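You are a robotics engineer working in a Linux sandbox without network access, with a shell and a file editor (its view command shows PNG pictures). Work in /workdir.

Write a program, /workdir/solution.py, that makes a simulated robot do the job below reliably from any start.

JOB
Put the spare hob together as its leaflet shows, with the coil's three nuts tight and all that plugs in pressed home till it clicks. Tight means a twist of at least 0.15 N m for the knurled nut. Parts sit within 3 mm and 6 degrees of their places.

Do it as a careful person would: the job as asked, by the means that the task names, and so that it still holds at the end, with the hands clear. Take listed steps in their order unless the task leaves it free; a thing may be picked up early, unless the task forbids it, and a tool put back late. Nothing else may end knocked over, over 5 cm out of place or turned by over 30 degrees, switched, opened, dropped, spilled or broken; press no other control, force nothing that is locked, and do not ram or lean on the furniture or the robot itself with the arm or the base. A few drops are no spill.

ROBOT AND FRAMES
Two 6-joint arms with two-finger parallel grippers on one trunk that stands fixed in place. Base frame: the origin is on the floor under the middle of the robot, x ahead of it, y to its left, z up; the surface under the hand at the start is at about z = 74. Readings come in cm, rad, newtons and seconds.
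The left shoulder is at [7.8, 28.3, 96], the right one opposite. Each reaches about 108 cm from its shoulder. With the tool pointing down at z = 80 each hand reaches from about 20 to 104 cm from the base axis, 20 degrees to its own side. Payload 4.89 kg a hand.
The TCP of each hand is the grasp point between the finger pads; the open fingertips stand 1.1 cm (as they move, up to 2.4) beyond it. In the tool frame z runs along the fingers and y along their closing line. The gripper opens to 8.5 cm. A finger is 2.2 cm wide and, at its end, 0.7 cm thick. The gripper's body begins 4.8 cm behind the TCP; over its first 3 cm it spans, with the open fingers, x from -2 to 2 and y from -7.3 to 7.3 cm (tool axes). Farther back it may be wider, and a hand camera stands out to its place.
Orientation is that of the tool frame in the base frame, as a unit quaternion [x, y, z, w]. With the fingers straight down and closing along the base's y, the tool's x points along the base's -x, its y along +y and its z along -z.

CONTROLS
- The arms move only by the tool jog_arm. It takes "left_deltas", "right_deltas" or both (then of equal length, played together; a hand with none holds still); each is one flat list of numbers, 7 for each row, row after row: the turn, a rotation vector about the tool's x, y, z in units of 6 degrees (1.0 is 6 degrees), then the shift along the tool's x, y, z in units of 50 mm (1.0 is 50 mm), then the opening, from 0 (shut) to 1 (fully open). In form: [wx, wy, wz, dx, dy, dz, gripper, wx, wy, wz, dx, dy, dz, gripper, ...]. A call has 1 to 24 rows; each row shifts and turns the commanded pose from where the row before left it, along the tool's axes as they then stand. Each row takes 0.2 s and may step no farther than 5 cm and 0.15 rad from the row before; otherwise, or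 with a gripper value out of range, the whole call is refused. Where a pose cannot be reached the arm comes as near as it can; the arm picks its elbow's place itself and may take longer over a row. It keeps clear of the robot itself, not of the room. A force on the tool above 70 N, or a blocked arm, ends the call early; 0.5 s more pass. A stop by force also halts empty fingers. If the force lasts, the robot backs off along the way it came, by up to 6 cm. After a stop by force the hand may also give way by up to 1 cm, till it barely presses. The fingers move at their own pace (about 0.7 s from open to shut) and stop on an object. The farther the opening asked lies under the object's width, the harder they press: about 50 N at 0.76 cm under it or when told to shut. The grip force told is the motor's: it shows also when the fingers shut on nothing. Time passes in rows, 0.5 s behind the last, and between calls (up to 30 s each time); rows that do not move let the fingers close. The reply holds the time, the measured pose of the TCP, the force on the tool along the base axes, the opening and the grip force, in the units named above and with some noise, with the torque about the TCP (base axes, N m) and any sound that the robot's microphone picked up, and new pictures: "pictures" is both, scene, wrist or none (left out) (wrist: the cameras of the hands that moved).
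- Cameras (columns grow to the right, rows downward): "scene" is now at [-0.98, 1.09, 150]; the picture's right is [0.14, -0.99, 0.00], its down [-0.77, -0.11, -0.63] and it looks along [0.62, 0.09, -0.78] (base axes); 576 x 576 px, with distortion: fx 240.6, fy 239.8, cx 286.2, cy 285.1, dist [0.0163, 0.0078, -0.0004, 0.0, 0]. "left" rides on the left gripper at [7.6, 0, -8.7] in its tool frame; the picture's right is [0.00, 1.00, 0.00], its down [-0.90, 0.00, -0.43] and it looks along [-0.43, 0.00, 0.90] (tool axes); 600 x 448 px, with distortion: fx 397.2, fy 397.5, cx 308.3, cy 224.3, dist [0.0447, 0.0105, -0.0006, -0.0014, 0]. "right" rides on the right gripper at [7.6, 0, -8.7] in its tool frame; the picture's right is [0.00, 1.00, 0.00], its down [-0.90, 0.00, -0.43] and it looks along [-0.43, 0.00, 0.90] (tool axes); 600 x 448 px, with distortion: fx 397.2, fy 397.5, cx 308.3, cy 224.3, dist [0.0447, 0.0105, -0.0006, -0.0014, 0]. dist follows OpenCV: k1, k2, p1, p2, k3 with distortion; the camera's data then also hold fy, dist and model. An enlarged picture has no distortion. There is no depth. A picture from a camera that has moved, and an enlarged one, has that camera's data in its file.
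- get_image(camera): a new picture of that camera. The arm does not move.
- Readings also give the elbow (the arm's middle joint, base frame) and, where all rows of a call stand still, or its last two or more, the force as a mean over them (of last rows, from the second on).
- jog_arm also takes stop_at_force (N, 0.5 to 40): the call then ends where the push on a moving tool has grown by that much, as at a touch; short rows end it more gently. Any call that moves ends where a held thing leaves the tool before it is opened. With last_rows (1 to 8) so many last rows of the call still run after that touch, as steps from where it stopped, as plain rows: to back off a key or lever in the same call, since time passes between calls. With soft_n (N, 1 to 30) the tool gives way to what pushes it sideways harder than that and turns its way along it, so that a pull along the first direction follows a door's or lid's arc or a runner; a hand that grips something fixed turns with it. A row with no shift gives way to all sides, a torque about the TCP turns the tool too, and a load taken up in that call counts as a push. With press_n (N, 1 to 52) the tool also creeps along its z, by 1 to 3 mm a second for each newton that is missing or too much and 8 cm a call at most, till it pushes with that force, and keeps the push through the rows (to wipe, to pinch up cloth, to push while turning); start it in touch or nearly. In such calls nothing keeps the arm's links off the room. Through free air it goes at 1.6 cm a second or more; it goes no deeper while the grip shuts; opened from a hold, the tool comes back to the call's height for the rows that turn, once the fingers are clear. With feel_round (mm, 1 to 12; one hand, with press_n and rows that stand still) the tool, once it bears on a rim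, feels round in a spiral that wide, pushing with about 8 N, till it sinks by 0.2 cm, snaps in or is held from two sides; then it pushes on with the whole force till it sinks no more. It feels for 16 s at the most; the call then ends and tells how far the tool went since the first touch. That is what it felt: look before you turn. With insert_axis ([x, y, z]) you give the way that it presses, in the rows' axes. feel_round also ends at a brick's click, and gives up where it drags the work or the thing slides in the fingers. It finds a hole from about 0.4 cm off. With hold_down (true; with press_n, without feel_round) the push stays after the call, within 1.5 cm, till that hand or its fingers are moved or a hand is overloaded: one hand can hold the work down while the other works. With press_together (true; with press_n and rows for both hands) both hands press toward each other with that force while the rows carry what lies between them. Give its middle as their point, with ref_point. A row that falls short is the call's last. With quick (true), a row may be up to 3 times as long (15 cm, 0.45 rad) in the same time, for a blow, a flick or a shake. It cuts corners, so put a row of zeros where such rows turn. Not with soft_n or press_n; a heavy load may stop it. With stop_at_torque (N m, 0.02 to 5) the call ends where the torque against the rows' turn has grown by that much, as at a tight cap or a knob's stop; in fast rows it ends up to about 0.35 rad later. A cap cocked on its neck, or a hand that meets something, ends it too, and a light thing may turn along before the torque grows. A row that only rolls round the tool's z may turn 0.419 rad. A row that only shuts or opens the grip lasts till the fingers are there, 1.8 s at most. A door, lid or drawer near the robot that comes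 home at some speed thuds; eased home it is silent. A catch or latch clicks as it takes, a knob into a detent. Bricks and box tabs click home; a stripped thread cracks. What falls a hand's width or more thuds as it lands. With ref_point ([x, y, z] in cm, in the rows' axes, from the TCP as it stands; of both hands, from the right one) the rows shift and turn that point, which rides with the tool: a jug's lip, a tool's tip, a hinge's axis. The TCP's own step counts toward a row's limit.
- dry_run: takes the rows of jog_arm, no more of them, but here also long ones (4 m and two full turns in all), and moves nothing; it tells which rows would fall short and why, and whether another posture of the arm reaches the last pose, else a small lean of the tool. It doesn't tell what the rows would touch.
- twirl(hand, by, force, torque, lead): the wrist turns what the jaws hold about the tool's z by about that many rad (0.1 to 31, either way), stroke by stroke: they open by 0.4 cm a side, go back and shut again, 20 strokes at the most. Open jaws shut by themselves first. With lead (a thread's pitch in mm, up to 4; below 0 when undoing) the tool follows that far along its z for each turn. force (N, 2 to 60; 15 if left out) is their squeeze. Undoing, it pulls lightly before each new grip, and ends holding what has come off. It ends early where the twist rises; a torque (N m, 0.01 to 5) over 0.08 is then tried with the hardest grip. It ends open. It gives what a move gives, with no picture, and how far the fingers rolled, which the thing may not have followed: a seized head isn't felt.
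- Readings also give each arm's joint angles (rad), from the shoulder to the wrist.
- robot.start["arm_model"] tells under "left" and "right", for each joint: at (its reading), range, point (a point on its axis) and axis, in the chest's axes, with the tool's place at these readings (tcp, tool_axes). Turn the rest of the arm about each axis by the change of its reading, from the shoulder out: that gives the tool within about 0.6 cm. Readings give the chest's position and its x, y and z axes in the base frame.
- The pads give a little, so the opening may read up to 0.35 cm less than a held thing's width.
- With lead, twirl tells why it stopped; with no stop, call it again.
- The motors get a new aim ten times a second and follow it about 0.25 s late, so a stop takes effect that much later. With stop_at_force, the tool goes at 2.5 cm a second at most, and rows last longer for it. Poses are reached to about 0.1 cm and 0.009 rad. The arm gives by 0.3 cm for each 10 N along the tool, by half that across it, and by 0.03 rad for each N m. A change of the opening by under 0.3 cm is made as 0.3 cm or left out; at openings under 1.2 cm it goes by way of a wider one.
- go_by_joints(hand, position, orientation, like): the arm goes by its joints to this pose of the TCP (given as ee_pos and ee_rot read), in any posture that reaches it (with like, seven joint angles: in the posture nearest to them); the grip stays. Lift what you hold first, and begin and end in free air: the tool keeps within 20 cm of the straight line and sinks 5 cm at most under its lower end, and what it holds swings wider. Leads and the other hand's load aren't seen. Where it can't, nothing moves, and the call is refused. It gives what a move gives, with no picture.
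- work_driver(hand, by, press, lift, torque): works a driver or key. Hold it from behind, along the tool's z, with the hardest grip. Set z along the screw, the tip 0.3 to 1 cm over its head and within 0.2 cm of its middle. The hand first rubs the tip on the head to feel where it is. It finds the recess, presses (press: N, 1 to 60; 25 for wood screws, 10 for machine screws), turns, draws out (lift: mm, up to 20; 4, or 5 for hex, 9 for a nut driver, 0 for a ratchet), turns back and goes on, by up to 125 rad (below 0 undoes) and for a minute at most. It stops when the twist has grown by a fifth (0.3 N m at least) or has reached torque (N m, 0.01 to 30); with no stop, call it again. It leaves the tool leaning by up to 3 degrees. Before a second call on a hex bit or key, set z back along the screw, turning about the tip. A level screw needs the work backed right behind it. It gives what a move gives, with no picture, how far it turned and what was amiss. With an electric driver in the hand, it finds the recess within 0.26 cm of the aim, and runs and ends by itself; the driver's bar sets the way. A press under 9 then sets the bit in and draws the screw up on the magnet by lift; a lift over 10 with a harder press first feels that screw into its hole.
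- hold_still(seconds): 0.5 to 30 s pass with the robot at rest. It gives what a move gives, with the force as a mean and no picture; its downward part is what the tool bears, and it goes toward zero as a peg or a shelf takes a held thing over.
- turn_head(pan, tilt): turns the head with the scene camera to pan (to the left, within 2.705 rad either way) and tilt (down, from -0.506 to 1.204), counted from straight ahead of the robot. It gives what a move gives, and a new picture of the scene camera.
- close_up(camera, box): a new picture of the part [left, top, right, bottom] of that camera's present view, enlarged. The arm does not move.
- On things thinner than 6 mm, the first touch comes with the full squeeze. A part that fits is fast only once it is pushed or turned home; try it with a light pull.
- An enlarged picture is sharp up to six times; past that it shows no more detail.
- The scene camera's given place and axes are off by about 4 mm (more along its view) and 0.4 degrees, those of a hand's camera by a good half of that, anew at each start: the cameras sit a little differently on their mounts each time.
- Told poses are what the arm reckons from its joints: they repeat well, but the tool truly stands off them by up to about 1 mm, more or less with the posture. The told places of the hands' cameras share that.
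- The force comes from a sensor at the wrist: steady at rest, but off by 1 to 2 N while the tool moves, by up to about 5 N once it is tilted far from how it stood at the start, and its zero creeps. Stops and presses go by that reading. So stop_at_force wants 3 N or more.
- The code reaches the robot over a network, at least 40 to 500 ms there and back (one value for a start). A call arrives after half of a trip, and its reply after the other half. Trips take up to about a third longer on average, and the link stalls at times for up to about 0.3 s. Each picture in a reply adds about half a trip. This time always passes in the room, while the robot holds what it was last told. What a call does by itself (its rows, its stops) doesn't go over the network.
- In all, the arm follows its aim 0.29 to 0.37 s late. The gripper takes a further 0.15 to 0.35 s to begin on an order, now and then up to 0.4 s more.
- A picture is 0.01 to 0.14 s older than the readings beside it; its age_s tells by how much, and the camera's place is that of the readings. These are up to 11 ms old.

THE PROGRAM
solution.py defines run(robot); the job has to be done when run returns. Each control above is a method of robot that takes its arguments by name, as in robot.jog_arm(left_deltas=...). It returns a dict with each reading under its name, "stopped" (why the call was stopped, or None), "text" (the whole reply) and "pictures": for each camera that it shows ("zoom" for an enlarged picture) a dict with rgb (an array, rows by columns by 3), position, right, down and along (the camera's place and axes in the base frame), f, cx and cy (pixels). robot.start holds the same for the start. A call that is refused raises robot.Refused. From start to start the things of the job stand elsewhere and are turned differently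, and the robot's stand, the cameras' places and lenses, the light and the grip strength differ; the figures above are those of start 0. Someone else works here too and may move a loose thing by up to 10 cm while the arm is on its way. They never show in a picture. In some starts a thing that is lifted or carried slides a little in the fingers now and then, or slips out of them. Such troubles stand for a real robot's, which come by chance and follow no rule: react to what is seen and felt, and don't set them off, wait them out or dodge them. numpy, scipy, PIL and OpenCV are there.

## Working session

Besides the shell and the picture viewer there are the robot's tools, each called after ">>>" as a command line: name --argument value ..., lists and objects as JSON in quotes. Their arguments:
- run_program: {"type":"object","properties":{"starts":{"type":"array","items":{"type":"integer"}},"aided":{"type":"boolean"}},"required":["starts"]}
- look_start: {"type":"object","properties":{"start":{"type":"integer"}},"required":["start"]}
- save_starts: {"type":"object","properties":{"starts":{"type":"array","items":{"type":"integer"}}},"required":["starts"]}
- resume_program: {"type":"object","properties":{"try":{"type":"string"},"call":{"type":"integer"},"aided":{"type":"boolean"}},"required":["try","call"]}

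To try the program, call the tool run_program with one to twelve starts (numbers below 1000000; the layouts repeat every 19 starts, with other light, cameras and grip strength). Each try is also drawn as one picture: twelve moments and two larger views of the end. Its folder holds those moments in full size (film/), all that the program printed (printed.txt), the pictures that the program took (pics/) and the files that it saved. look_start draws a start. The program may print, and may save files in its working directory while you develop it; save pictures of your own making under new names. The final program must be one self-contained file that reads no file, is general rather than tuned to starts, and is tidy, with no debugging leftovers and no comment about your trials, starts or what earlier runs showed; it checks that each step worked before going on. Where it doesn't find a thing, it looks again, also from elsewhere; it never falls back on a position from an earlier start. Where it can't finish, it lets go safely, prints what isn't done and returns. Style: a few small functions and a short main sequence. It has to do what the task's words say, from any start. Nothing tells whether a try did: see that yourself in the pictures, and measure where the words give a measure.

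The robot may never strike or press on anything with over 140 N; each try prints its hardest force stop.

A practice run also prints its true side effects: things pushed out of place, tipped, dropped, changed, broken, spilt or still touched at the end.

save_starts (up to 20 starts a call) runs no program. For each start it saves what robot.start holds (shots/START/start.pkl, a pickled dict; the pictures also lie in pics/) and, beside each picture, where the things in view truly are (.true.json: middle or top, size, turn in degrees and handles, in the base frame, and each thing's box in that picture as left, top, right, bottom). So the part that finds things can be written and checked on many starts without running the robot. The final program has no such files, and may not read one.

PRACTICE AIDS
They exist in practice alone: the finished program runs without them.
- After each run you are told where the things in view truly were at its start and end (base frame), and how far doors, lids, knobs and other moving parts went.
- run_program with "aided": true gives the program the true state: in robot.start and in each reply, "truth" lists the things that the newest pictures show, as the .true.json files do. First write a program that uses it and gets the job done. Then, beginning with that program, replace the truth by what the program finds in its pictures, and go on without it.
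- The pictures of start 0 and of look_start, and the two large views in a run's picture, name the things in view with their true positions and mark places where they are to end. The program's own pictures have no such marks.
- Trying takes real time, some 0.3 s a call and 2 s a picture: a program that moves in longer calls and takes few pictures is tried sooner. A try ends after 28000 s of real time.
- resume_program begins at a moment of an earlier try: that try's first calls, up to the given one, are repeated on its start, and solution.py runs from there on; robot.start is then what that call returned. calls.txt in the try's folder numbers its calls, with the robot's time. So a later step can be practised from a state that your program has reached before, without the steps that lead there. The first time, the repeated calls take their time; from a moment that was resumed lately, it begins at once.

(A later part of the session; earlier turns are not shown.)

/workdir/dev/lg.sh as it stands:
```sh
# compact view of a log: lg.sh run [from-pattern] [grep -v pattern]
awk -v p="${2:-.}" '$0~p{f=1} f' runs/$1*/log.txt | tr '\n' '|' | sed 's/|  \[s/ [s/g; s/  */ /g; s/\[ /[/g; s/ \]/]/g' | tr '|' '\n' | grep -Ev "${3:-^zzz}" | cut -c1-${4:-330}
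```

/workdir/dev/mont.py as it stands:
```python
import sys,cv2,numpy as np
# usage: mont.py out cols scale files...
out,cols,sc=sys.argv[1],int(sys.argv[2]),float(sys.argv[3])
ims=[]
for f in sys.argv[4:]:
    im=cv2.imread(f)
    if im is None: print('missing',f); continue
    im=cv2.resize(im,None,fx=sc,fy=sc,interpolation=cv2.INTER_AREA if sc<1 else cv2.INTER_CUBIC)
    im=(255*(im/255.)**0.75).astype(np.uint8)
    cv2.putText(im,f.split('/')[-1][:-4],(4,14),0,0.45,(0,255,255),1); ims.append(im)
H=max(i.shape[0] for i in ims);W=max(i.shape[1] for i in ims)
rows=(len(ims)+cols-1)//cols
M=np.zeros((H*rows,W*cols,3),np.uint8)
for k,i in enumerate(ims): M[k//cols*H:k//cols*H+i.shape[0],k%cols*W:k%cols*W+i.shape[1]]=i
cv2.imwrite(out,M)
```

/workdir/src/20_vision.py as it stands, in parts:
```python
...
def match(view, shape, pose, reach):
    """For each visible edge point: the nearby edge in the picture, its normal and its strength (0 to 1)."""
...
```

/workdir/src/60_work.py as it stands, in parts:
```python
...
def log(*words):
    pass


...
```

>>> run_program --starts '[46,47,48,49,50,51,52,53]'

```text
start 46: the program ran to its end; ended at 1982 s after 881 calls; force stops 0; side effects: none; picture: runs/030_start46/film.png
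truly, at the start (base frame, cm): fan middle [89.5, -19.8, 74.7], turned 165.0 degrees; heat sink middle [50.7, 10.0, 75.2], turned -155.0 degrees; copper choke middle [58.6, 15.7, 74.7], turned -173.0 degrees; copper coil middle [80.1, -2.2, 74.9], turned -73.0 degrees; white spacer middle [62.6, -15.0, 75.4], turned -116.0 degrees; white spacer middle [98.0, -15.6, 75.4], turned 38.0 degrees; white spacer middle [58.5, 2.1, 75.4], turned 169.0 degrees; glass-topped cover middle [90.5, 51.8, 77.7], turned 2.0 degrees; black capacitor middle [55.7, -3.3, 74.8], turned 81.0 degrees; black capacitor middle [57.6, -12.0, 74.8], turned -3.0 degrees; blue relay middle [60.1, 29.6, 74.9], turned -9.0 degrees; yellow filter middle [68.3, -25.0, 74.6], turned 142.0 degrees; control board middle [68.4, 41.5, 75.2], turned -5.0 degrees; knurled nut middle [96.9, 12.4, 74.7], turned -98.0 degrees; knurled nut middle [81.5, -24.4, 74.7], turned 5.0 degrees; red heat sensor middle [57.0, 11.3, 74.5], turned -64.0 degrees
truly, at the end (base frame, cm): fan middle [89.2, 29.6, 75.8], turned -180.0 degrees; heat sink middle [90.6, 17.8, 76.3], turned 90.0 degrees; copper choke middle [83.3, 29.3, 75.8], turned 100.0 degrees; copper coil middle [85.2, 23.4, 78.7], turned -90.0 degrees; white spacer middle [91.7, 23.5, 76.5], turned -159.0 degrees; glass-topped cover middle [81.8, 23.4, 78.6], turned -89.0 degrees; black capacitor middle [82.9, 17.4, 76.2], turned 90.0 degrees; blue relay middle [87.4, 23.4, 76.0], turned -90.0 degrees; control board middle [73.2, 23.3, 78.6], turned -89.0 degrees; knurled nut middle [91.7, 23.5, 79.0], turned -132.0 degrees; red heat sensor middle [84.2, 23.4, 79.6], turned -61.0 degrees; hob knob middle [73.2, 19.3, 81.7], turned 23.0 degrees
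Trying again: the spacer is not where it was.
Trying again: something slipped out of the left hand.
Trying again: something slipped out of the left hand.
Trying again: something slipped out of the left hand.
Trying again: the hand does not hold the cover.
Trying again: the hand does not hold the cover.
Trying again: the hand does not hold the cover.
Trying again: something slipped out of the left hand.
The hob is put together.

start 47: the program ran to its end; ended at 1759 s after 769 calls; force stops 1, the hardest at 70 N; side effects: none; picture: runs/030_start47/film.png
truly, at the start (base frame, cm): fan middle [97.5, -27.7, 74.7], turned 119.0 degrees; heat sink middle [55.5, -29.7, 75.2], turned -176.0 degrees; copper choke middle [67.9, 31.4, 74.7], turned 65.0 degrees; copper coil middle [93.8, -9.4, 74.9], turned -89.0 degrees; white spacer middle [75.5, -24.5, 75.4], turned -37.0 degrees; white spacer middle [67.1, -17.1, 75.4], turned -114.0 degrees; white spacer middle [64.4, -23.5, 75.4], turned 136.0 degrees; glass-topped cover middle [88.1, 42.8, 77.7], turned -73.0 degrees; black capacitor middle [83.8, -22.9, 74.8], turned 133.0 degrees; black capacitor middle [80.7, -29.3, 74.8], turned -62.0 degrees; blue relay middle [100.0, 4.4, 74.9], turned 156.0 degrees; yellow filter middle [55.4, -5.0, 74.6], turned 158.0 degrees; fuse middle [70.8, 47.8, 75.2], turned -90.0 degrees; control board middle [57.0, 35.2, 75.2], turned -107.0 degrees; knurled nut middle [74.7, -18.9, 74.7], turned -39.0 degrees; knurled nut middle [71.1, -25.9, 74.7], turned -79.0 degrees
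truly, at the end (base frame, cm): copper choke middle [81.3, 19.3, 75.8], turned 53.0 degrees; glass-topped cover middle [79.7, 13.4, 78.6], turned -90.0 degrees; fuse middle [76.7, 13.3, 76.6], turned 90.0 degrees; control board middle [71.1, 13.3, 78.5], turned -90.0 degrees; hob knob middle [71.1, 9.3, 81.7], turned 15.0 degrees
Trying again: the cover is not where it was.
Trying again: something slipped out of the left hand.
Trying again: something slipped out of the left hand.
The hob is put together.

start 48: the program ran to its end; ended at 3179 s after 1535 calls; force stops 1, the hardest at 70 N; side effects: none; picture: runs/030_start48/film.png
truly, at the start (base frame, cm): fan middle [82.3, -27.1, 74.7], turned 114.0 degrees; heat sink middle [55.4, -22.0, 75.2], turned -16.0 degrees; copper choke middle [95.0, 6.9, 74.7], turned -29.0 degrees; copper coil middle [88.5, -9.2, 74.9], turned -90.0 degrees; white spacer middle [55.9, -30.9, 75.4], turned -155.0 degrees; white spacer middle [78.5, -4.6, 75.4], turned 129.0 degrees; glass-topped cover middle [81.3, 38.7, 77.7], turned -100.0 degrees; black capacitor middle [65.5, -3.7, 74.8], turned 7.0 degrees; black capacitor middle [73.1, -23.3, 74.8], turned -95.0 degrees; blue relay middle [59.7, 15.8, 74.9], turned 17.0 degrees; yellow filter middle [67.3, -11.5, 74.6], turned 24.0 degrees; fuse middle [65.8, 47.8, 75.2], turned -90.0 degrees; control board middle [57.1, 25.6, 75.2], turned 114.0 degrees; knurled nut middle [77.1, -9.8, 74.7], turned 169.0 degrees; knurled nut middle [58.6, 2.7, 74.7], turned -178.0 degrees; red heat sensor middle [77.3, -21.2, 74.5], turned 62.0 degrees
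truly, at the end (base frame, cm): 
Trying again: something slipped out of the left hand.
Trying again: something slipped out of the left hand.
Trying again: the nut is not where it was.
Trying again: something slipped out of the left hand.
Trying again: something slipped out of the left hand.
Trying again: the hand does not hold the nut.
Trying again: the hand does not hold the nut.
Trying again: the hand does not hold the nut.
Trying again: something slipped out of the left hand.
Trying again: the hand does not hold the nut.
Trying again: the hand does not hold the nut.
Looking again: the hands cannot get the nut to its place.
Looking again: the hands cannot get the nut to its place.
Looking again: the hands cannot get the nut to its place.
Trying again: something slipped out of the left hand.
Stopped: the nut would not go to its place. Not put in: nut, red cap, cover, knob.

start 49: the program ran to its end; ended at 1852 s after 730 calls; force stops 0; side effects: none; picture: runs/030_start49/film.png
truly, at the start (base frame, cm): fan middle [40.7, -25.6, 74.7], turned -112.0 degrees; heat sink middle [67.0, -4.7, 75.2], turned 47.0 degrees; copper choke middle [57.9, -26.1, 74.7], turned -100.0 degrees; copper coil middle [83.9, -11.0, 74.9], turned -90.0 degrees; white spacer middle [71.6, -32.7, 75.4], turned -177.0 degrees; white spacer middle [60.4, -4.3, 75.4], turned 131.0 degrees; white spacer middle [73.9, -5.3, 75.4], turned -177.0 degrees; glass-topped cover middle [79.9, 41.8, 77.7], turned 169.0 degrees; black capacitor middle [52.8, 22.7, 74.8], turned -14.0 degrees; black capacitor middle [59.2, -18.3, 74.8], turned 117.0 degrees; blue relay middle [67.0, -18.1, 74.9], turned -142.0 degrees; yellow filter middle [47.3, 13.1, 74.6],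 turned 5.0 degrees; control board middle [54.5, 34.6, 75.2], turned 150.0 degrees; knurled nut middle [56.8, 9.4, 74.7], turned 80.0 degrees; knurled nut middle [88.8, 3.9, 74.7], turned -23.0 degrees; knurled nut middle [49.7, 17.9, 74.7], turned 16.0 degrees
truly, at the end (base frame, cm): glass-topped cover middle [71.8, 13.3, 78.6], turned -90.0 degrees; control board middle [63.3, 13.3, 78.6], turned -90.0 degrees; knurled nut middle [69.7, 20.8, 79.0], turned -28.0 degrees; hob knob middle [63.3, 9.3, 81.7], turned -166.0 degrees; red fibre washer middle [60.0, -45.7, 74.4], turned -90.0 degrees; red fibre washer middle [60.0, -40.2, 74.4], turned -90.0 degrees; mill drawer middle [63.2, -53.2, 75.9], turned -90.0 degrees
Trying again: the fuse does not sit right.
The hob is put together.

start 50: the program ran to its end; ended at 1738 s after 713 calls; force stops 0; side effects: none; picture: runs/030_start50/film.png
truly, at the start (base frame, cm): fan middle [66.9, -22.8, 74.7], turned -178.0 degrees; heat sink middle [38.5, -3.8, 75.2], turned 118.0 degrees; copper choke middle [49.6, 14.7, 74.7], turned -80.0 degrees; copper coil middle [78.7, -7.5, 74.9], turned -85.0 degrees; white spacer middle [58.5, -31.2, 75.4], turned 51.0 degrees; white spacer middle [46.8, 6.9, 75.4], turned 52.0 degrees; white spacer middle [60.1, -21.3, 75.4], turned -4.0 degrees; glass-topped cover middle [71.9, 40.7, 77.7], turned -86.0 degrees; black capacitor middle [81.8, -26.3, 74.8], turned 70.0 degrees; black capacitor middle [66.1, -31.4, 74.8], turned -13.0 degrees; blue relay middle [54.9, -7.2, 74.9], turned -142.0 degrees; yellow filter middle [60.2, -6.1, 74.6], turned -39.0 degrees; control board middle [49.3, 29.5, 75.2], turned 98.0 degrees; knurled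 nut middle [76.4, -21.1, 74.7], turned -171.0 degrees; knurled nut middle [49.2, -22.2, 74.7], turned 94.0 degrees; knurled nut middle [59.0, -26.5, 74.7], turned 60.0 degrees
truly, at the end (base frame, cm): copper choke middle [68.5, 19.3, 75.8], turned -93.0 degrees; copper coil middle [70.3, 13.4, 78.7], turned -90.0 degrees; glass-topped cover middle [66.9, 13.3, 78.6], turned -90.0 degrees; blue relay middle [72.5, 13.4, 76.0], turned 90.0 degrees; yellow filter middle [68.5, 13.4, 76.0], turned -90.0 degrees; control board middle [58.3, 13.3, 78.6], turned -90.0 degrees; hob knob middle [58.3, 9.3, 81.7], turned 10.0 degrees; red fibre washer middle [55.0, -45.7, 74.4], turned -90.0 degrees; red fibre washer middle [55.0, -40.2, 74.4], turned -90.0 degrees; mill drawer middle [58.2, -53.2, 75.9], turned -90.0 degrees; small thumb nut middle [61.0, -45.7, 74.7], turned -90.0 degrees; small thumb nut middle [61.0, -40.2, 74.7], turned -90.0 degrees
Trying again: the coil is not where it was.
The hob is put together.

start 51: the program ran to its end; ended at 4314 s after 2313 calls; force stops 0; side effects: mill nut1 tipped; mill nut1 was pushed out of place; picture: runs/030_start51/film.png
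truly, at the start (base frame, cm): fan middle [88.2, -25.7, 74.7], turned -103.0 degrees; heat sink middle [56.0, -23.6, 75.2], turned -33.0 degrees; copper choke middle [52.1, -9.6, 74.7], turned 160.0 degrees; copper coil middle [87.0, -10.4, 74.9], turned -100.0 degrees; white spacer middle [60.6, 12.0, 75.4], turned 37.0 degrees; white spacer middle [54.2, 0.0, 75.4], turned -68.0 degrees; white spacer middle [60.7, -2.8, 75.4], turned -166.0 degrees; glass-topped cover middle [81.4, 42.6, 77.7], turned -20.0 degrees; black capacitor middle [60.5, 19.1, 74.8], turned -53.0 degrees; black capacitor middle [74.1, -23.5, 74.8], turned 81.0 degrees; blue relay middle [67.4, -31.6, 74.9], turned -10.0 degrees; yellow filter middle [75.2, -5.3, 74.6], turned -84.0 degrees; fuse middle [65.8, 47.8, 75.2], turned -90.0 degrees; control board middle [48.9, 30.4, 75.2], turned -163.0 degrees; knurled nut middle [68.1, -4.0, 74.7], turned -171.0 degrees; knurled nut middle [93.9, 10.6, 74.7], turned -177.0 degrees
truly, at the end (base frame, cm): fan middle [84.4, 19.6, 75.8], turned -90.0 degrees; heat sink middle [85.8, 7.7, 76.3], turned 90.0 degrees; copper coil middle [80.3, 13.3, 78.7], turned -90.0 degrees; glass-topped cover middle [81.4, 42.6, 77.7], turned -20.0 degrees; black capacitor middle [81.5, 7.3, 76.2], turned -90.0 degrees; fuse middle [74.0, 13.4, 76.5], turned -90.0 degrees; control board middle [68.4, 13.4, 78.6], turned -90.0 degrees; knurled nut middle [74.8, 20.8, 79.0], turned 169.0 degrees; knurled nut middle [59.3, 11.8, 74.7], turned -106.0 degrees; red heat sensor middle [44.9, -3.8, 74.5], turned 173.0 degrees; hob knob middle [92.1, -36.1, 74.9], turned 135.0 degrees
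Trying again: something slipped out of the left hand.
Trying again: something slipped out of the left hand.
Trying again: the hand does not hold the nut.
Trying again: the hand does not hold the nut.
Looking again: the hands cannot get the nut to its place.
Looking again: the hands cannot get the nut to its place.
Looking again: the hands cannot get the nut to its place.
Looking again: the hands cannot get the nut to its place.
Looking again: the hands cannot get the nut to its place.
Looking again: the hands cannot get the nut to its place.
Trying again: the nut is not where it was.
Trying again: the nut is not where it was.
Trying again: the hand does not hold the nut.
Looking again: the hands cannot get the nut to its place.
Trying again: the hand does not hold the nut.
Looking again: the hands cannot get the nut to its place.
Trying again: the hand does not hold the nut.
Trying again: the nut is not where it was.
Trying again: the hand does not hold the nut.
Looking again: the hands cannot get the nut to its place.
Stopped: the nut would not go to its place. Not put in: nut, red cap, cover, knob.

start 52: the program ran to its end; ended at 1602 s after 746 calls; force stops 0; side effects: none; picture: runs/030_start52/film.png
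truly, at the start (base frame, cm): fan middle [67.8, 1.2, 74.7], turned -36.0 degrees; heat sink middle [46.6, -6.5, 75.2], turned -153.0 degrees; copper choke middle [79.9, -26.4, 74.7], turned 120.0 degrees; copper coil middle [84.3, -4.6, 74.9], turned -94.0 degrees; white spacer middle [45.6, 4.0, 75.4], turned -102.0 degrees; white spacer middle [53.1, 8.0, 75.4], turned -73.0 degrees; white spacer middle [57.7, -18.8, 75.4], turned -119.0 degrees; glass-topped cover middle [76.9, 43.6, 77.7], turned 78.0 degrees; black capacitor middle [53.0, -15.0, 74.8], turned -112.0 degrees; black capacitor middle [76.1, -16.5, 74.8], turned 164.0 degrees; blue relay middle [89.3, 9.9, 74.9], turned 12.0 degrees; yellow filter middle [59.1, 2.6, 74.6], turned -1.0 degrees; fuse middle [60.8, 52.8, 75.2], turned -90.0 degrees; control board middle [44.5, 26.3, 75.2], turned 119.0 degrees; knurled nut middle [97.6, -13.3, 74.7], turned 13.0 degrees; knurled nut middle [48.3, -20.8, 74.7], turned 23.0 degrees
truly, at the end (base frame, cm): glass-topped cover middle [71.9, 18.2, 78.6], turned -90.0 degrees; blue relay middle [77.6, 18.2, 76.0], turned 91.0 degrees; fuse middle [69.0, 18.1, 76.5], turned 90.0 degrees; control board middle [63.4, 18.2, 78.6], turned -90.0 degrees; hob knob middle [63.3, 14.2, 81.7], turned 89.0 degrees; red fibre washer middle [60.0, -40.7, 74.4], turned -90.0 degrees; red fibre washer middle [60.0, -35.2, 74.4], turned -90.0 degrees; mill drawer middle [63.2, -48.2, 75.9], turned -90.0 degrees
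Trying again: something slipped out of the right hand.
Trying again: the choke is not where it was.
The hob is put together.

start 53: the program ran to its end; ended at 1860 s after 831 calls; force stops 0; side effects: none; picture: runs/030_start53/film.png
truly, at the start (base frame, cm): fan middle [79.0, -8.1, 74.7], turned 80.0 degrees; heat sink middle [79.3, 2.6, 75.2], turned -83.0 degrees; copper choke middle [70.7, -11.7, 74.7], turned -108.0 degrees; copper coil middle [94.5, -3.2, 74.9], turned -87.0 degrees; white spacer middle [64.9, 15.4, 75.4], turned 60.0 degrees; white spacer middle [61.8, -10.8, 75.4], turned 138.0 degrees; white spacer middle [96.4, -32.7, 75.4], turned -122.0 degrees; glass-topped cover middle [86.0, 48.7, 77.7], turned -91.0 degrees; black capacitor middle [55.2, 5.0, 74.8], turned 122.0 degrees; black capacitor middle [77.8, -23.1, 74.8], turned 13.0 degrees; blue relay middle [74.0, 33.3, 74.9], turned 72.0 degrees; yellow filter middle [64.4, -16.0, 74.6], turned -73.0 degrees; fuse middle [70.8, 52.8, 75.2], turned -90.0 degrees; control board middle [55.5, 50.6, 75.2], turned 136.0 degrees; knurled nut middle [67.2, -21.5, 74.7], turned -110.0 degrees; knurled nut middle [83.2, -14.8, 74.7], turned -118.0 degrees
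truly, at the end (base frame, cm): heat sink middle [89.9, 12.9, 76.3], turned -90.0 degrees; copper coil middle [84.6, 18.5, 78.7], turned -89.0 degrees; white spacer middle [79.0, 10.9, 76.5], turned 124.0 degrees; glass-topped cover middle [81.1, 18.4, 78.6], turned -90.0 degrees; black capacitor middle [85.7, 12.5, 76.2], turned 90.0 degrees; blue relay middle [86.7, 18.5, 76.0], turned -90.0 degrees; fuse middle [78.1, 18.5, 76.6], turned -90.0 degrees; control board middle [72.5, 18.4, 78.6], turned -90.0 degrees; hob knob middle [72.5, 14.4, 81.7], turned 144.0 degrees
Trying again: the hand does not hold the fan.
The hob is put together.
```

```bash
cd /workdir; for s in 48; do echo "=== $s"; sh dev/lg.sh 030_start$s 'state 13' '^(real|base|aim|lowered|depth|twirl|holes| #.*twirl)' 200 | head -150; done
```

```text
=== 48
== state 13 at call 616
MOVE left nut 2 0.60 [58.58 2.71 74.92] [86.95 13.27]
sight nut 0.83 [0.03 -0.02] -3.09 [s092]
grip -0.07 2.12 2.14 59.50
gripped 0.76 [0.02 0.07] 0.00 [s093]
held 0.84 0.10 [0.03 -0. -0.05] [-0. -1.39 0.] [s094]
seated True 0.07
== state 14 at call 638
MOVE right nut 1 0.60 [99.43 -18.72 74.92] [50. 8.]
sight nut 0.77 [0.13 0.1] -0.16 [s096]
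grip 0.01 2.12 2.14 58.20
gripped 0.83 [-0.03 -0.03] 0.00 [s097]
put 0.38 [0.1, 1.0, 1.8]
MOVE left nut 2 0.60 [50. 8. 74.92] [74.86 20.74]
sight nut 0.00 [1.22 1.07] 8.00 [s098]
TROUBLE the nut is not where it was [49.85 8.04 82.15]
MOVE left nut 2 0.60 [43.45 14.18 74.92] [74.86 20.74]
sight nut 0.84 [0.07 -0.04] -3.96 [s099]
grip 0.01 2.12 2.14 58.90
gripped 0.75 [0.05 -0.01] 0.00 [s100]
 #670 jog_arm stopped in row 9 (left hand): the held thing left the tool; the commanded pose is now the measured one
TROUBLE something slipped out of the left hand [62.63 18.14 83.04]
HUNTED 2 [(77.0, -9.8, 74.9, [0.0, 0.0, 1.0], 0.79), (56.6, 13.6, 74.5, [0.0, 0.0, -1.0], 0.86)]
MOVE left nut 1 0.35 [56.55 13.64 74.47] [50. 7.08]
sight nut 0.70 [0.07 -0.14] -10.64 [s101]
rival 0.71 -1.00 -1.00
grip 0.05 2.12 2.14 58.60
gripped 0.86 [0.03 0.14] 0.00 [s102]
 #683 jog_arm stopped in row 4 (left hand): the held thing left the tool; the commanded pose is now the measured one
TROUBLE something slipped out of the left hand [56.39 15.05 78.19]
HUNTED 2 [(77.0, -9.8, 74.9, [0.0, 0.0, 1.0], 0.79), (56.1, 13.7, 74.9, [0.0, 0.0, 1.0], 0.85)]
MOVE left nut 2 0.60 [56.14 13.68 74.92] [74.86 20.74]
sight nut 0.85 [-0.08 -0.07] -0.18 [s103]
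rival 0.85 1.00 1.00
grip -0.01 1.40 2.14 1.40
TROUBLE the hand does not hold the nut [56.01 13.59 77.44]
MOVE left nut 2 0.60 [56.03 13.6 74.92] [74.86 20.74]
sight nut 0.83 [0.02 -0.1] -1.92 [s104]
rival 0.83 1.00 1.00
 #709 jog_arm stopped in row 1 (left hand): the force on the tool passed its limit at 70 N (the readings are from after the stop); the commanded pose is now the measured one
grip -0.04 1.84 2.14 0.40
gripped 0.73 [-0.08 0.05] 0.00 [s105]
TROUBLE the hand does not hold the nut [74.92 20.64 84.23] [s106] [s107] [s108]
novel [(76.3, 19.3, 1.11)]
HUNT nut [76.26 19.34 75.15] 1.59
spotted [(0.58, 77.6, 20.4, 76.2, 0.0), (0.58, 77.6, 20.4, 76.2, 0.0), (0.56, 77.8, 20.2, 77.9, -0.3), (0.55, 77.7, 20.4, 78.4, -0.1)]
best 0.00 [75.78 18.82 79.46] 0.31 [s109] [s110] [s111] [s112] [s113] [s114]
HUNTED 29 [(77.0, -9.8, 74.9, [0.0, 0.0, 1.0], 0.79), (70.9, -45.9, 74.5, [0.0, 0.0, -1.0], 0.63), (56.2, 13.6, 74.5, [0.0, 0.0, -1.0], 0.83)]
MOVE left nut 1 0.35 [56.24 13.62 74.47] [50. 8.93]
sight nut 0.88 [-0.03 -0.04] -0.97 [s115]
rival 0.87 -1.00 -1.00
grip 0.10 1.36 2.14 0.00
TROUBLE the hand does not hold the nut [56.2 12. 76.75]
MOVE left nut 2 0.60 [56.05 14.43 74.92] [74.86 20.74]
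sight nut 0.85 [-0.01 -0.02] -1.46 [s116]
rival 0.84 1.00 1.00
 #772 jog_arm stopped in row 2 (left hand): the held thing left the tool; the commanded pose is now the measured one
TROUBLE something slipped out of the left hand [56.01 14.41 77.42]
MOVE left nut 2 0.60 [55.99 14.44 74.92] [74.86 20.74]
sight nut 0.84 [-0. -0.1] -3.64 [s117]
rival 0.84 1.00 1.00
grip -0.02 1.40 2.14 1.20
TROUBLE the hand does not hold the nut [55.99 14.33 77.44]
HUNTED 5 [(77.0, -9.8, 74.9, [0.0, 0.0, 1.0], 0.79), (70.9, -45.9, 74.5, [0.0, 0.0, -1.0], 0.63), (56.4, 14.7, 74.9, [0.0, 0.0, 1.0], 0.76)]
MOVE left nut 2 0.60 [76.97 -9.81 74.92] [74.86 20.74]
sight nut 0.82 [0.14 -0.01] -11.36 [s118]
rival 0.82 1.00 1.00
grip -0.03 2.12 2.14 58.90
gripped 0.80 [0.01 -0.02] 0.00 [s119]
held 0.84 0.19 [0.07 0. -0.12] [0. -1.83 -0.] [s120]
seated True -0.01
== state 15 at call 828
MOVE left nut 2 0.60 [56.44 14.69 74.92] [74.87 5.77]
sight nut 0.85 [-0.47 -0.24] 10.82 [s122]
rival 0.86 1.00 1.00
grip 0.03 1.36 2.14 0.10
TROUBLE the hand does not hold the nut [55.97 14.48 77.44] [s123] [s124] [s125]
novel [(76.3, 19.4, 1.09), (80.9, 21.1, 1.27)]
HUNT nut [80.89 21.1 75.15] 1.59
spotted [(0.56, 82.2, 21.6, 76.0, 1.0), (0.62, 81.4, 19.8, 78.3, -0.3), (0.61, 79.4, 20.2, 78.5, -0.3), (0.59, 80.8, 20.2, 79.1, -0.5)]
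best 0.00 [81.38 20.6 77.97] -0.07 [s126] [s127] [s128] [s129] [s130] [s131]
HUNT nut [76.3 19.37 75.15] 1.59
spotted [(0.51, 75.5, 18.3, 76.2, 0.0), (0.61, 78.0, 20.2, 77.3, 0.1), (0.6, 75.8, 19.1, 78.4, -0.4), (0.59, 75.8, 19.2, 78.5, 0.3)]
best 0.00 [75.95 19.11 78.35] 0.28 [s132] [s133] [s134] [s135] [s136] [s137]
HUNT nut [74.86 20.76 81.52] 6
spotted [(0.86, 68.6, 18.1, 75.6, -1.0), (0.86, 68.6, 18.1, 75.6, -1.0), (0.48, 76.2, 19.7, 76.4, -0.2), (0.45, 75.8, 18.9, 79.0, 0.6)]
best 0.00 [75.92 18.93 78.29] -0.23 [s138] [s139] [s140] [s141] [s142] [s143]
HUNTED 64 [(70.9, -45.9, 74.5, [0.0, 0.0, -1.0], 0.63)]
NO PLAN the hands cannot get the nut to its place [71.16 -40.49 74.46] [0. 0. -1.] [s144] [s145] [s146]
novel [(76.3, 19.4, 1.09)]
HUNT nut [76.3 19.37 75.15] 1.59
spotted [(0.46, 75.6, 18.4, 76.2, 0.0), (0.6, 75.8, 19.1, 78.2, 0.3), (0.59, 75.9, 19.1, 78.1, -0.3), (0.57, 77.8, 20.3, 77.9, -0.3)]
best 0.00 [75.83 19.06 78.39] 0.33 [s147] [s148] [s149] [s150] [s151] [s152]
HUNT nut [74.86 20.76 81.52] 6
spotted [(0.5, 68.6, 18.2, 75.6, -1.0), (0.5, 68.6, 18.2, 75.6, -1.0), (0.45, 80.4, 20.8, 78.3, -0.0), (0.44, 76.2, 19.7, 76.4, -0.2)]
best 0.00 [68.6 18.18 75.56] -1.00 [s153] [s154] [s155] [s156] [s157] [s158]
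HUNTED 49 [(70.9, -45.9, 74.5, [0.0, 0.0, -1.0], 0.63), (63.9, -54.2, 75.1, [0.0, 1.0, 0.0], 0.61), (70.8, -40.5, 74.5, [0.0, 0.0, -1.0], 0.64)]
NO PLAN the hands cannot get the nut to its place [71.21 -40.5 74.46] [0. 0. -1.] [s159] [s160] [s161]
novel [(76.3, 19.4, 1.09)]
HUNT nut [76.3 19.37 75.15] 1.59
spotted [(0.56, 75.9, 20.8, 75.6, -1.0), (0.61, 75.9, 19.1, 78.1, 0.2), (0.58, 75.8, 19.1, 78.4, -0.4), (0.58, 77.8, 20.3, 77.8, -0.3)]
best 0.00 [75.9 19.12 78.2] 0.29 [s162] [s163] [s164] [s165] [s166] [s167]
HUNT nut [74.86 20.76 81.52] 6
spotted [(0.59, 68.6, 18.1, 75.6, -1.0), (0.59, 68.6, 18.1, 75.6, -1.0), (0.46, 76.2, 19.7, 76.3, -0.2), (0.45, 75.8, 18.9, 79.2, 0.5)]
best 0.00 [68.61 18.12 75.56] -1.00 [s168] [s169] [s170] [s171] [s172] [s173]
HUNTED 53 [(70.9, -45.9, 74.5, [0.0, 0.0, -1.0], 0.63), (63.9, -54.2, 75.1, [0.0, 1.0, 0.0], 0.61), (70.8, -40.4, 74.5, [0.0, 0.0, -1.0], 0.64)]
NO PLAN the hands cannot get the nut to its place [70.8 -40.44 74.46] [0. 0. -1.] [s174] [s175] [s176]
novel [(76.3, 19.4, 1.09), (80.9, 20.8, 1.11)]
HUNT nut [80.89 20.8 75.15] 1.59
spotted [(0.52, 82.2, 21.5, 76.0, 1.0), (0.63, 79.4, 20.2, 78.4, -0.4), (0.59, 80.8, 20.2, 79.2, -0.5), (0.58, 81.4, 20.6, 77.8, -0.1)]
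best 0.00 [81.38 20.58 77.81] -0.07 [s177] [s178] [s179] [s180] [s181] [s182]
HUNT nut [76.3 19.37 75.15] 1.59
spotted [(0.48, 75.1, 17.8, 76.2, 0.0), (0.6, 75.9, 19.1, 78.0, -0.3), (0.59, 75.9, 19.1, 78.2, -0.4), (0.56, 77.8, 20.3, 77.9, -0.3)]
best 0.58 [77.95 20.22 77.31] 0.09 [s183] [s184] [s185] [s186] [s187] [s188]
HUNTED 30 [(77.9, 20.2, 77.3, [0.0, 1.0, 0.1], 0.9)]
MOVE left cover 1 0.60 [86. 38. 80.65] [86. 38.]
sight cover 0.90 [0.01 -0.05] -0.44 [s189]
grip -0.05 2.00 2.00 60.00
gripped 0.84 [0. 0.] -0.16 [s190]
put 0.40 [1.4, 1.5, -3.3]
MOVE left cover 1 0.60 [86. 38. 80.65] [86. 38.]
sight cover 0.89 [0.04 -0.07] -0.18 [s191]
grip 0.03 2.00 2.00 59.70
gripped 0.85 [-0.07 0.] -0.11 [s192]
put 0.40 [0.7, 1.4, -3.3]
MOVE left cover 1 0.60 [86. 38. 80.65] [86. 38.]
sight cover 0.90 [0.04 -0.01] -0.04 [s193]
grip 0.05 2.00 2.00 59.60
gripped 0.86 [0. 0.02] -0.12 [s194]
put 0.41 [0.6, 1.8, -3.5]
MOVE left cover 1 0.60 [86. 38. 80.65] [86. 38.]
sight cover 0.89 [0.06 -0.04] -0.07 [s195]
grip -0.03 2.00 2.00 59.90
gripped 0.84 [-0.01 0.04] 0.08 [s196]
put 0.41 [1.6, 1.8, -1.4]
MOVE left cover 1 0.60 [86. 38. 80.65] [86. 38.]
sight cover 0.91 [0. -0.05] 0.02 [s197]
grip -0.05 2.00 2.00 59.60
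gripped 0.83 [0.03 -0.03] -0.23 [s198]
put 0.41 [1.4, 1.8, -4.3]
MOVE left cover 1 0.60 [86. 38. 80.65] [86. 38.]
sight cover 0.88 [0.02 -0.01] 0.10 [s199]
grip 0.06 2.00 2.00 59.70
gripped 0.84 [-0.03 -0.] -0.04 [s200]
 #1442 jog_arm stopped in row 4 (left hand): the held thing left the tool; the commanded pose is now the measured one
TROUBLE something slipped out of the left hand [75.39 40.79 84.06]
HUNTED 4 [(86.1, 37.8, 80.6, [0.0, 0.0, 1.0], 0.87)]
MOVE left cover 1 0.60 [86.1 37.82 80.65] [86. 38.]
sight cover 0.88 [-0.03 0.13] 0.39 [s201]
grip 0.04 2.00 2.00 59.50
```

```bash
cd /workdir && sh dev/lg.sh 030_start51 'state 1[345]' '^(real|base|aim|lowered|depth|twirl|holes|spotted|rival|gripped|held| #.*twirl)' 170 | head -75; R=runs/030_start48; python3 dev/mont.py tmp/a.png 5 0.5 $R/s099*.jpg $R/s100*.jpg $R/s101*.jpg $R/s102*.jpg $R/s103*.jpg $R/s104*.jpg $R/s115*.jpg $R/s116*.jpg $R/s118*.jpg $R/s122*.jpg
```

```text
== state 13 at call 570
MOVE left nut 1 0.60 [93.9 10.54 74.92] [50. 8.]
sight nut 0.82 [0.04 0.06] 1.13 [s087]
grip -0.03 2.12 2.14 47.30
 #580 jog_arm heard: thud / stopped in row 19 (left hand): the held thing left the tool; the commanded pose is now the measured one
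TROUBLE something slipped out of the left hand [56.01 8.54 87.31]
HUNTED 2 [(70.8, -18.3, 74.9, [0.0, 0.0, 1.0], 0.8), (68.2, -3.8, 74.9, [0.0, 0.0, 1.0], 0.8), (59.1, 11.6, 74.9, [0.0, 0.0, 1.0], 0.84)]
MOVE left nut 2 0.60 [59.13 11.63 74.92] [86.86 13.21]
sight nut 0.85 [0.02 0.05] 12.31 [s089]
 #593 jog_arm stopped in row 2 (left hand): the held thing left the tool; the commanded pose is now the measured one
TROUBLE something slipped out of the left hand [59.22 11.65 77.39]
MOVE left nut 2 0.60 [59.18 11.66 74.92] [86.86 13.21]
sight nut 0.87 [-0.03 0.02] 2.10 [s090]
grip 0.02 1.39 2.14 0.50
TROUBLE the hand does not hold the nut [59.14 11.7 77.4]
MOVE left nut 2 0.60 [59.2 11.74 74.92] [86.86 13.21]
sight nut 0.85 [-0.01 0.06] -1.10 [s091]
grip -0.05 1.36 2.14 2.40
TROUBLE the hand does not hold the nut [59.2 11.85 77.39] [s092] [s093] [s094]
novel [(76.1, 19.3, 1.14), (86.8, 15.6, 1.07)]
HUNT nut [76.14 19.26 75.15] 1.59
best 0.64 [77.78 20.35 76.17] 0.00 [s095] [s096] [s097] [s098] [s099] [s100]
HUNTED 19 [(70.8, -18.3, 74.9, [0.0, 0.0, 1.0], 0.8), (68.2, -3.8, 74.9, [0.0, 0.0, 1.0], 0.8), (77.8, 20.4, 76.2, [0.0, 1.0, 0.0], 0.9)]
NO PLAN the hands cannot get the nut to its place [77.78 20.35 76.17] [0. 1. 0.]
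HUNT nut [77.78 20.35 76.17] 1.00
best 0.69 [78.16 19.77 77.16] -0.91 [s101] [s102] [s103] [s104] [s105] [s106]
NO PLAN the hands cannot get the nut to its place [78.16 19.77 77.16] [-0. 0.41 -0.91]
HUNT nut [78.16 19.77 77.16] 1.00
best 0.69 [77.95 19.88 77.89] 0.39 [s107] [s108] [s109] [s110] [s111] [s112]
NO PLAN the hands cannot get the nut to its place [77.95 19.88 77.89] [0. 0.92 0.39]
HUNT nut [77.95 19.88 77.89] 1.00
best 0.69 [77.9 19.89 77.98] 0.33 [s113] [s114] [s115] [s116] [s117] [s118]
NO PLAN the hands cannot get the nut to its place [77.9 19.89 77.98] [0. 0.94 0.33]
HUNT nut [77.9 19.89 77.98] 1.00
best 0.62 [78.23 19.76 77.04] 0.92 [s119] [s120] [s121] [s122] [s123] [s124]
NO PLAN the hands cannot get the nut to its place [78.23 19.76 77.04] [-0. 0.4 0.92]
HUNT nut [78.23 19.76 77.04] 1.00
best 0.00 [78.25 19.63 78.83] 0.06 [s125] [s126] [s127] [s128] [s129] [s130] [s131] [s132] [s133]
novel [(76.1, 19.3, 1.13), (86.8, 15.6, 1.07)]
HUNT nut [76.14 19.26 75.15] 1.59
best 0.00 [75.68 19.07 77.87] -0.94 [s134] [s135] [s136] [s137] [s138] [s139]
HUNT nut [86.75 15.61 75.15] 1.59
best 0.00 [88.34 14.09 75.79] -0.03 [s140] [s141] [s142] [s143] [s144] [s145]
HUNT nut [56.04 8.55 85.34] 6
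best 0 [56.04 8.55 85.34] 1.00 [s146] [s147] [s148] [s149] [s150] [s151]
HUNTED 54 [(70.8, -18.3, 74.9, [0.0, 0.0, 1.0], 0.8), (68.2, -3.8, 74.9, [0.0, 0.0, 1.0], 0.8), (70.8, -46.0, 74.5, [0.0, 0.0, -1.0], 0.65)]
MOVE left nut 2 0.60 [70.85 -18.33 74.92] [86.86 13.21]
sight nut 0.86 [-0.04 -0.12] -2.86 [s152]
grip 0.02 2.12 2.14 47.00
seated True 0.04
== state 14 at call 808
MOVE left nut 2 0.60 [68.18 -3.85 74.92] [74.8 20.65]
sight nut 0.87 [-0.06 -0.14] -2.47 [s156]
grip 0.00 2.12 2.14 46.70
seated True 0.08
== state 15 at call 830
NO PLAN the hands cannot get the nut to its place [71.21 -40.48 74.46] [0. 0. -1.]
MOVE right nut 1 0.60 [70.9 -40.47 74.47] [50. 8.]
sight nut 0.57 [0.02 -0.12] -4.86 [s160]
grip 0.03 2.31 2.14 43.50
put 0.41 [0.7, 0.2, 1.3]
MOVE left nut 1 0.35 [50. 8. 74.47] [50. 8.93]
sight nut 0.55 [-0.11 0.51] 0.76 [s162]
grip 0.01 2.31 2.14 40.40
put 0.14 [-1.9, -2.0, 1.1]
MOVE left nut 1 0.35 [50. 8. 75.07] [50. 8.]
sight nut 0.56 [0.35 0.29] -6.94 [s164]
grip 0.02 2.28 2.14 41.50
put 0.07 [-1.9, -1.9, 1.0]
MOVE left nut 2 0.60 [50. 8. 74.92] [74.82 5.78]
sight nut 0.55 [-0.05 0.08] -0.76 [s166]
TROUBLE the nut is not where it was [49.99 7.98 82.31] [s167] [s168] [s169]
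novel [(76.2, 19.3, 1.1)]
HUNT nut [76.23 19.28 75.15] 1.59
best 0.55 [74.65 20.84 80.26] 0.49 [s170] [s171] [s172] [s173] [s174] [s175]
```

View /workdir/tmp/a.png

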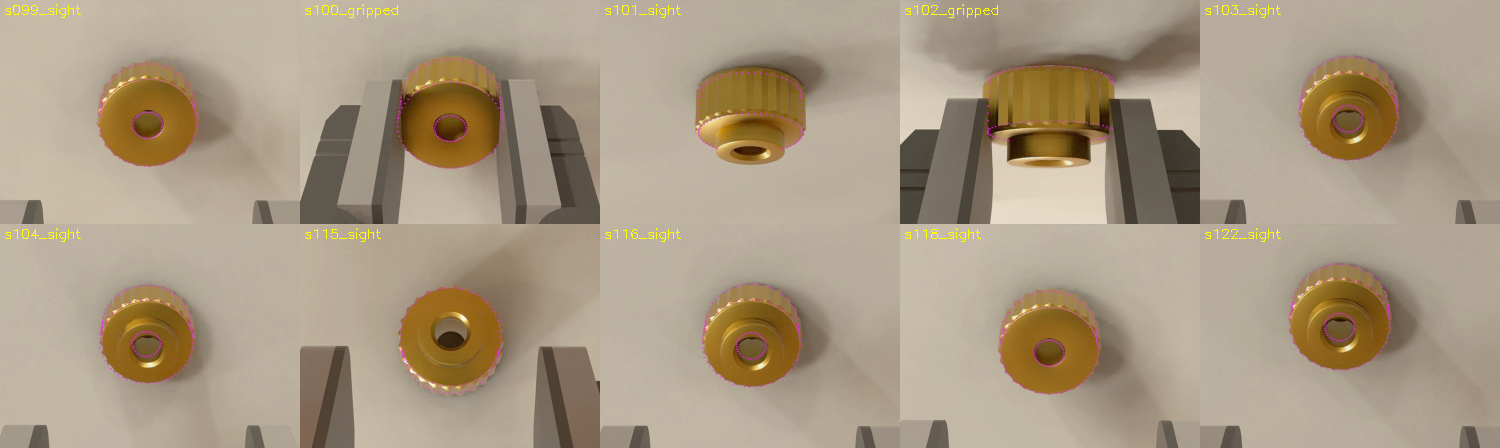

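```bash
cd /workdir && echo 46; sh dev/lg.sh 030_start46 'state 17' '^(real|aim|lowered|depth|twirl|holes|spotted|rival| #.*twirl)' 190 | head -48; echo 47; grep -a -B12 -A8 "70 N" runs/030_start47/log.txt | grep -av '^  \[s' | cut -c1-170; echo 49; sh dev/lg.sh 030_start49 'state 8' '^(real|holes|spotted|rival)' 150 | head -30
```

```text
46
== state 17 at call 747
MOVE left cover 0 0.60 [90.34 51.81 80.65] [90. 50.]
sight cover 0.80 [0.15 -0.01] 0.09 [s112]
 #755 jog_arm stopped in row 1 (left hand): the held thing left the tool; the commanded pose is now the measured one
TROUBLE something slipped out of the left hand [90.1 61.68 83.2]
MOVE left cover 0 0.60 [90.52 51.97 80.65] [90. 52.]
sight cover 0.77 [-0.03 0.13] -0.43 [s113]
grip -0.03 1.59 2.34 0.50
TROUBLE the hand does not hold the cover [83.04 61.63 83.2]
MOVE left cover 0 0 [90.46 52.3 80.65] [90.56 49.9]
sight cover 0.70 [0.15 0.01] 0.42 [s114]
MOVE left cover 0 0.60 [90.6 49.98 80.65] [90. 50.]
sight cover 0.76 [-0.02 0.29] 0.31 [s115]
grip -0.05 1.57 2.34 0.70
TROUBLE the hand does not hold the cover [90.09 60.1 83.2]
MOVE left cover 0 0.60 [90.49 50.48 80.65] [90. 50.]
sight cover 0.80 [0.13 -0.01] 0.05 [s116]
grip 0.00 1.51 2.34 0.90
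TROUBLE the hand does not hold the cover [83.12 59.97 83.2]
MOVE left cover 0 0 [90.58 50.67 80.65] [90.69 48.27]
sight cover 0.70 [0.14 0.04] 0.41 [s117]
MOVE left cover 0 0.60 [90.76 48.35 80.65] [90. 50.]
sight cover 0.82 [0.02 0.3] 0.29 [s118]
grip -0.03 2.19 2.23 60.00
 #823 jog_arm stopped in row 8 (left hand): the held thing left the tool; the commanded pose is now the measured one
TROUBLE something slipped out of the left hand [87.11 58.72 83.49]
MOVE left cover 0 0.60 [90.34 50.06 80.65] [90. 50.]
sight cover 0.82 [0.11 -0.01] 0.20 [s119]
grip -0.02 2.19 2.23 59.70
MOVE left cover 2 0.35 [89.97 49.96 80.65] [81.79 23.28]
sight cover 0.83 [-0. -0.07] -0.26 [s120]
grip -0.09 2.00 2.00 49.60
gripped 0.72 [0.06 0.09] -0.08 [s121]
held 0.76 0.36 [0.02 0.09 0.11] [-0.9 0.05 -0.15] [s122]
base 0.71 [-0.08 0.07 -0.05] [0. -0.01 0.27] [s123]
seated False 0.03
base 0.76 [0.04 -0.04 -0.06] [0.13 -0.19 -0.28] [s124]
review 0.65 [-0.07 -0.01] 0.04 [s125]
== state 18 at call 862
MOVE left knob 2 0.60 [50.55 1.54 74.9] [73.24 19.33]
sight knob 0.82 [-0.06 -0.04] -13.26 [s126]
grip 0.01 3.13 3.14 60.60
gripped 0.79 [-0.01 -0.08] 0.00 [s127]
held 0.85 0.03 [-0.02 -0. 0.02] [-0. -0.28 0.] [s128]
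base 0.90 [0.14 -0. -0.16] [0.02 -0.56 0.39] [s129]
pushed 12 83.69 False
 #878 jog_arm heard: snap
pushed 24 83.58 True
47
lowered 0.17 [-0.1, -0.9, 0.2] True
pushed 12 80.47 False
   #426 jog_arm heard: snap
pushed 24 80.34 True
depth [-0.04 -0.03  0.04] [0.32, -0.14, 0.02]
seated True 0.04
== state 8 at call 428
real 1051 cpu 101
MOVE left cover 0 0.60 [88.08 42.75 80.65] [90. 36.]
sight cover 0.76 [ 0.02 -0.02] 0.14
grip 0.02 2.15 2.23 42.80
   #438 jog_arm stopped in row 13 (left hand): the force on the tool passed its limit at 70 N (the readings are from after the stop); the commanded pose is now the measur
MOVE left fuse in its cradle 2 0.35 [70.81 47.84 74.76] [76.72 13.36]
sight fuse in its cradle 0.86 [-0.12 -0.11] -0.16
grip 0.06 0.63 0.64 53.60
gripped 0.79 [0.07 0.08] 0.00
held 0.89 0.07 [ 0.06 -0.   -0.03] [0.   0.17 0.  ]
49
== state 8 at call 404
MOVE left fuse in its cradle 2 0.35 [60.72 47.63 74.76] [69. 13.25]
sight fuse in its cradle 0.82 [-0.02 0.07] 0.07 [s052]
grip -0.01 0.65 0.64 58.90
gripped 0.79 [0.03 0.03] 0.00 [s053]
held 0.66 0.30 [-0.27 -0. -0.13] [0. -0.06 -0.] [s054]
base 0.73 [0.01 -0.1 -0.01] [-0.02 -0.12 -0.18] [s055]
aim [-0. 0.07] [-0.06 -0. -0.07]
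lowered 0.45 [1.0, -1.3, 0.7] True
pushed 12 79.15 False
pushed 24 78.95 False
pushed 38 78.92 False
depth [0.06 -0.02 0.09] [0.2, 0.08, 0.01]
seated False 0.09
base 0.78 [-0.03 -0.02 0.02] [-0.22 0.01 0.07] [s056]
review 0.84 [0.01 0.18] -0.24 [s057]
base 0.77 [-0.01 -0.02 0.04] [-0.11 0.16 -0.07] [s058]
tips 0.34
pushed 12 79.58 False
pushed 24 79.56 False
pushed 38 79.55 False
pushed 50 79.54 False
TROUBLE the fuse does not sit right [68.83 13.18 84.08]
HUNT fuse [68.98 13.11 76.51] 1.00
best 0.86 [68.97 13.39 76.8] 0.98 [s059] [s060] [s061] [s062] [s063] [s064]
MOVE left fuse 2 0.25 [68.97 13.39 76.8] [68.98 13.11]
sight fuse 0.94 [-0.03 0.1] -0.49 [s065]
grip -0.01 0.65 0.64 57.90
gripped 0.79 [0.08 0.01] 0.00 [s066]
held 0.82 0.06 [0.02 0. -0.02] [0. -1.01 -0.] [s067]
```

```bash
cd /workdir && cat > tmp/ts.py <<'EOF'
import glob,re,sys,collections,numpy as np
np.set_printoptions(precision=2,suppress=True,linewidth=200)
G=collections.defaultdict(list); L=collections.defaultdict(list); F=collections.Counter(); P=collections.defaultdict(list); S=collections.defaultdict(list); RB=[]
for f in sorted(glob.glob(f'/workdir/runs/{sys.argv[1]}*/log.txt')):
    k=None; first=False
    for l in open(f):
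        w=l.split()
        if not w: continue
        if w[0]=='MOVE': k=re.match(r'MOVE \w+ (\D+) \d',l).group(1); first=True
        if w[0]=='grip': G[k].append(float(w[2])-float(w[3]))
        if w[0]=='lowered' and first: L[k].append(float(w[1])); first=False
        if w[0]=='felt': F[k]+=1
        if w[0]=='rubbed': RB.append(float(w[1]))
        if w[0]=='pushed' and w[3]=='True': P[k].append(int(w[1]))
        if w[0]=='seated': S[k].append(float(w[2]))
for k in G: print(f'{k[:12]:12} gap',np.percentile(G[k],[0,10,50,90,100]),'lowered',np.percentile(L[k] or [9],[0,50,100]),'seated',np.percentile(S[k] or [9],[0,50,100]),'felt',F[k],dict(collections.Counter(P[k])))
print('coil',L['coil'],RB)
EOF
python3 tmp/ts.py 030; for s in 46 47 48 49 50 51 52 53; do grep -a "^real" runs/030_start$s/log.txt | tail -1; done
```

```text
choke        gap [-0.12 -0.08 -0.03  0.    0.  ] lowered [-0.03  0.01  0.08] seated [-0.03 -0.01  0.04] felt 0 {}
heat sink    gap [-0.01 -0.    0.01  0.01  0.01] lowered [-0.01  0.03  0.22] seated [-0.05 -0.01  0.22] felt 0 {}
fan          gap [-0.8   0.    0.    0.01  0.02] lowered [-0.01  0.03  1.14] seated [-0.02  0.    0.24] felt 1 {}
filter       gap [-0.01 -0.01  0.    0.    0.01] lowered [0.15 0.15 0.18] seated [-0.2   0.02  0.05] felt 0 {24: 3, 38: 5}
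relay        gap [-0.02 -0.    0.    0.    0.01] lowered [0.55 0.64 0.69] seated [-0.05 -0.01  0.04] felt 0 {38: 6, 24: 2}
capacitor    gap [-0.05 -0.02  0.    0.    0.  ] lowered [0.53 0.61 0.69] seated [-0.09 -0.01  0.14] felt 0 {38: 8, 24: 8}
control boar gap [0.04 0.04 0.05 0.06 0.06] lowered [0.1  0.16 1.23] seated [-0.01  0.03  0.08] felt 1 {24: 6, 12: 1, 38: 1}
fuse in its  gap [-0.01 -0.    0.01  0.01  0.01] lowered [0.2  0.37 0.46] seated [-0.24 -0.03  0.09] felt 0 {12: 3, 24: 4}
spacer       gap [-0.05 -0.05 -0.03  0.    0.  ] lowered [-0.07  0.02  0.08] seated [-0.12  0.    0.04] felt 0 {}
coil         gap [-0.05 -0.04  0.    0.    0.01] lowered [0.02 0.06 0.4 ] seated [-0.06 -0.03  0.  ] felt 0 {}
nut          gap [-0.81 -0.78 -0.03 -0.01  0.17] lowered [-0.08 -0.02  0.07] seated [-0.07  0.04  0.16] felt 0 {}
red cap      gap [-0.01 -0.01  0.    0.    0.  ] lowered [0.05 0.07 0.08] seated [-0.22 -0.04 -0.02] felt 0 {12: 5, 24: 1}
cover        gap [-0.83 -0.08  0.    0.    0.01] lowered [0.   0.03 0.13] seated [-0.07 -0.03  0.03] felt 0 {}
knob         gap [-0.06 -0.04 -0.02 -0.01  0.  ] lowered [0.45 0.47 1.35] seated [-0.14  0.34  0.37] felt 1 {24: 5, 50: 1}
base         gap [-0.02 -0.02 -0.01 -0.    0.  ] lowered [9. 9. 9.] seated [9. 9. 9.] felt 0 {}
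fuse         gap [0.01 0.01 0.01 0.01 0.01] lowered [0.38 0.38 0.38] seated [0.04 0.04 0.04] felt 0 {24: 1}
coil [0.13, 0.08, 0.03, 0.4, 0.02, 0.18, 0.04, 0.02] [0.02, 0.03, 0.04, 0.04, 0.01, 0.04, 0.02, -0.02]
real 3317 cpu 165
real 2988 cpu 127
real 2701 cpu 189
real 3349 cpu 155
real 3022 cpu 140
real 2623 cpu 276
real 2730 cpu 153
real 3070 cpu 192
```

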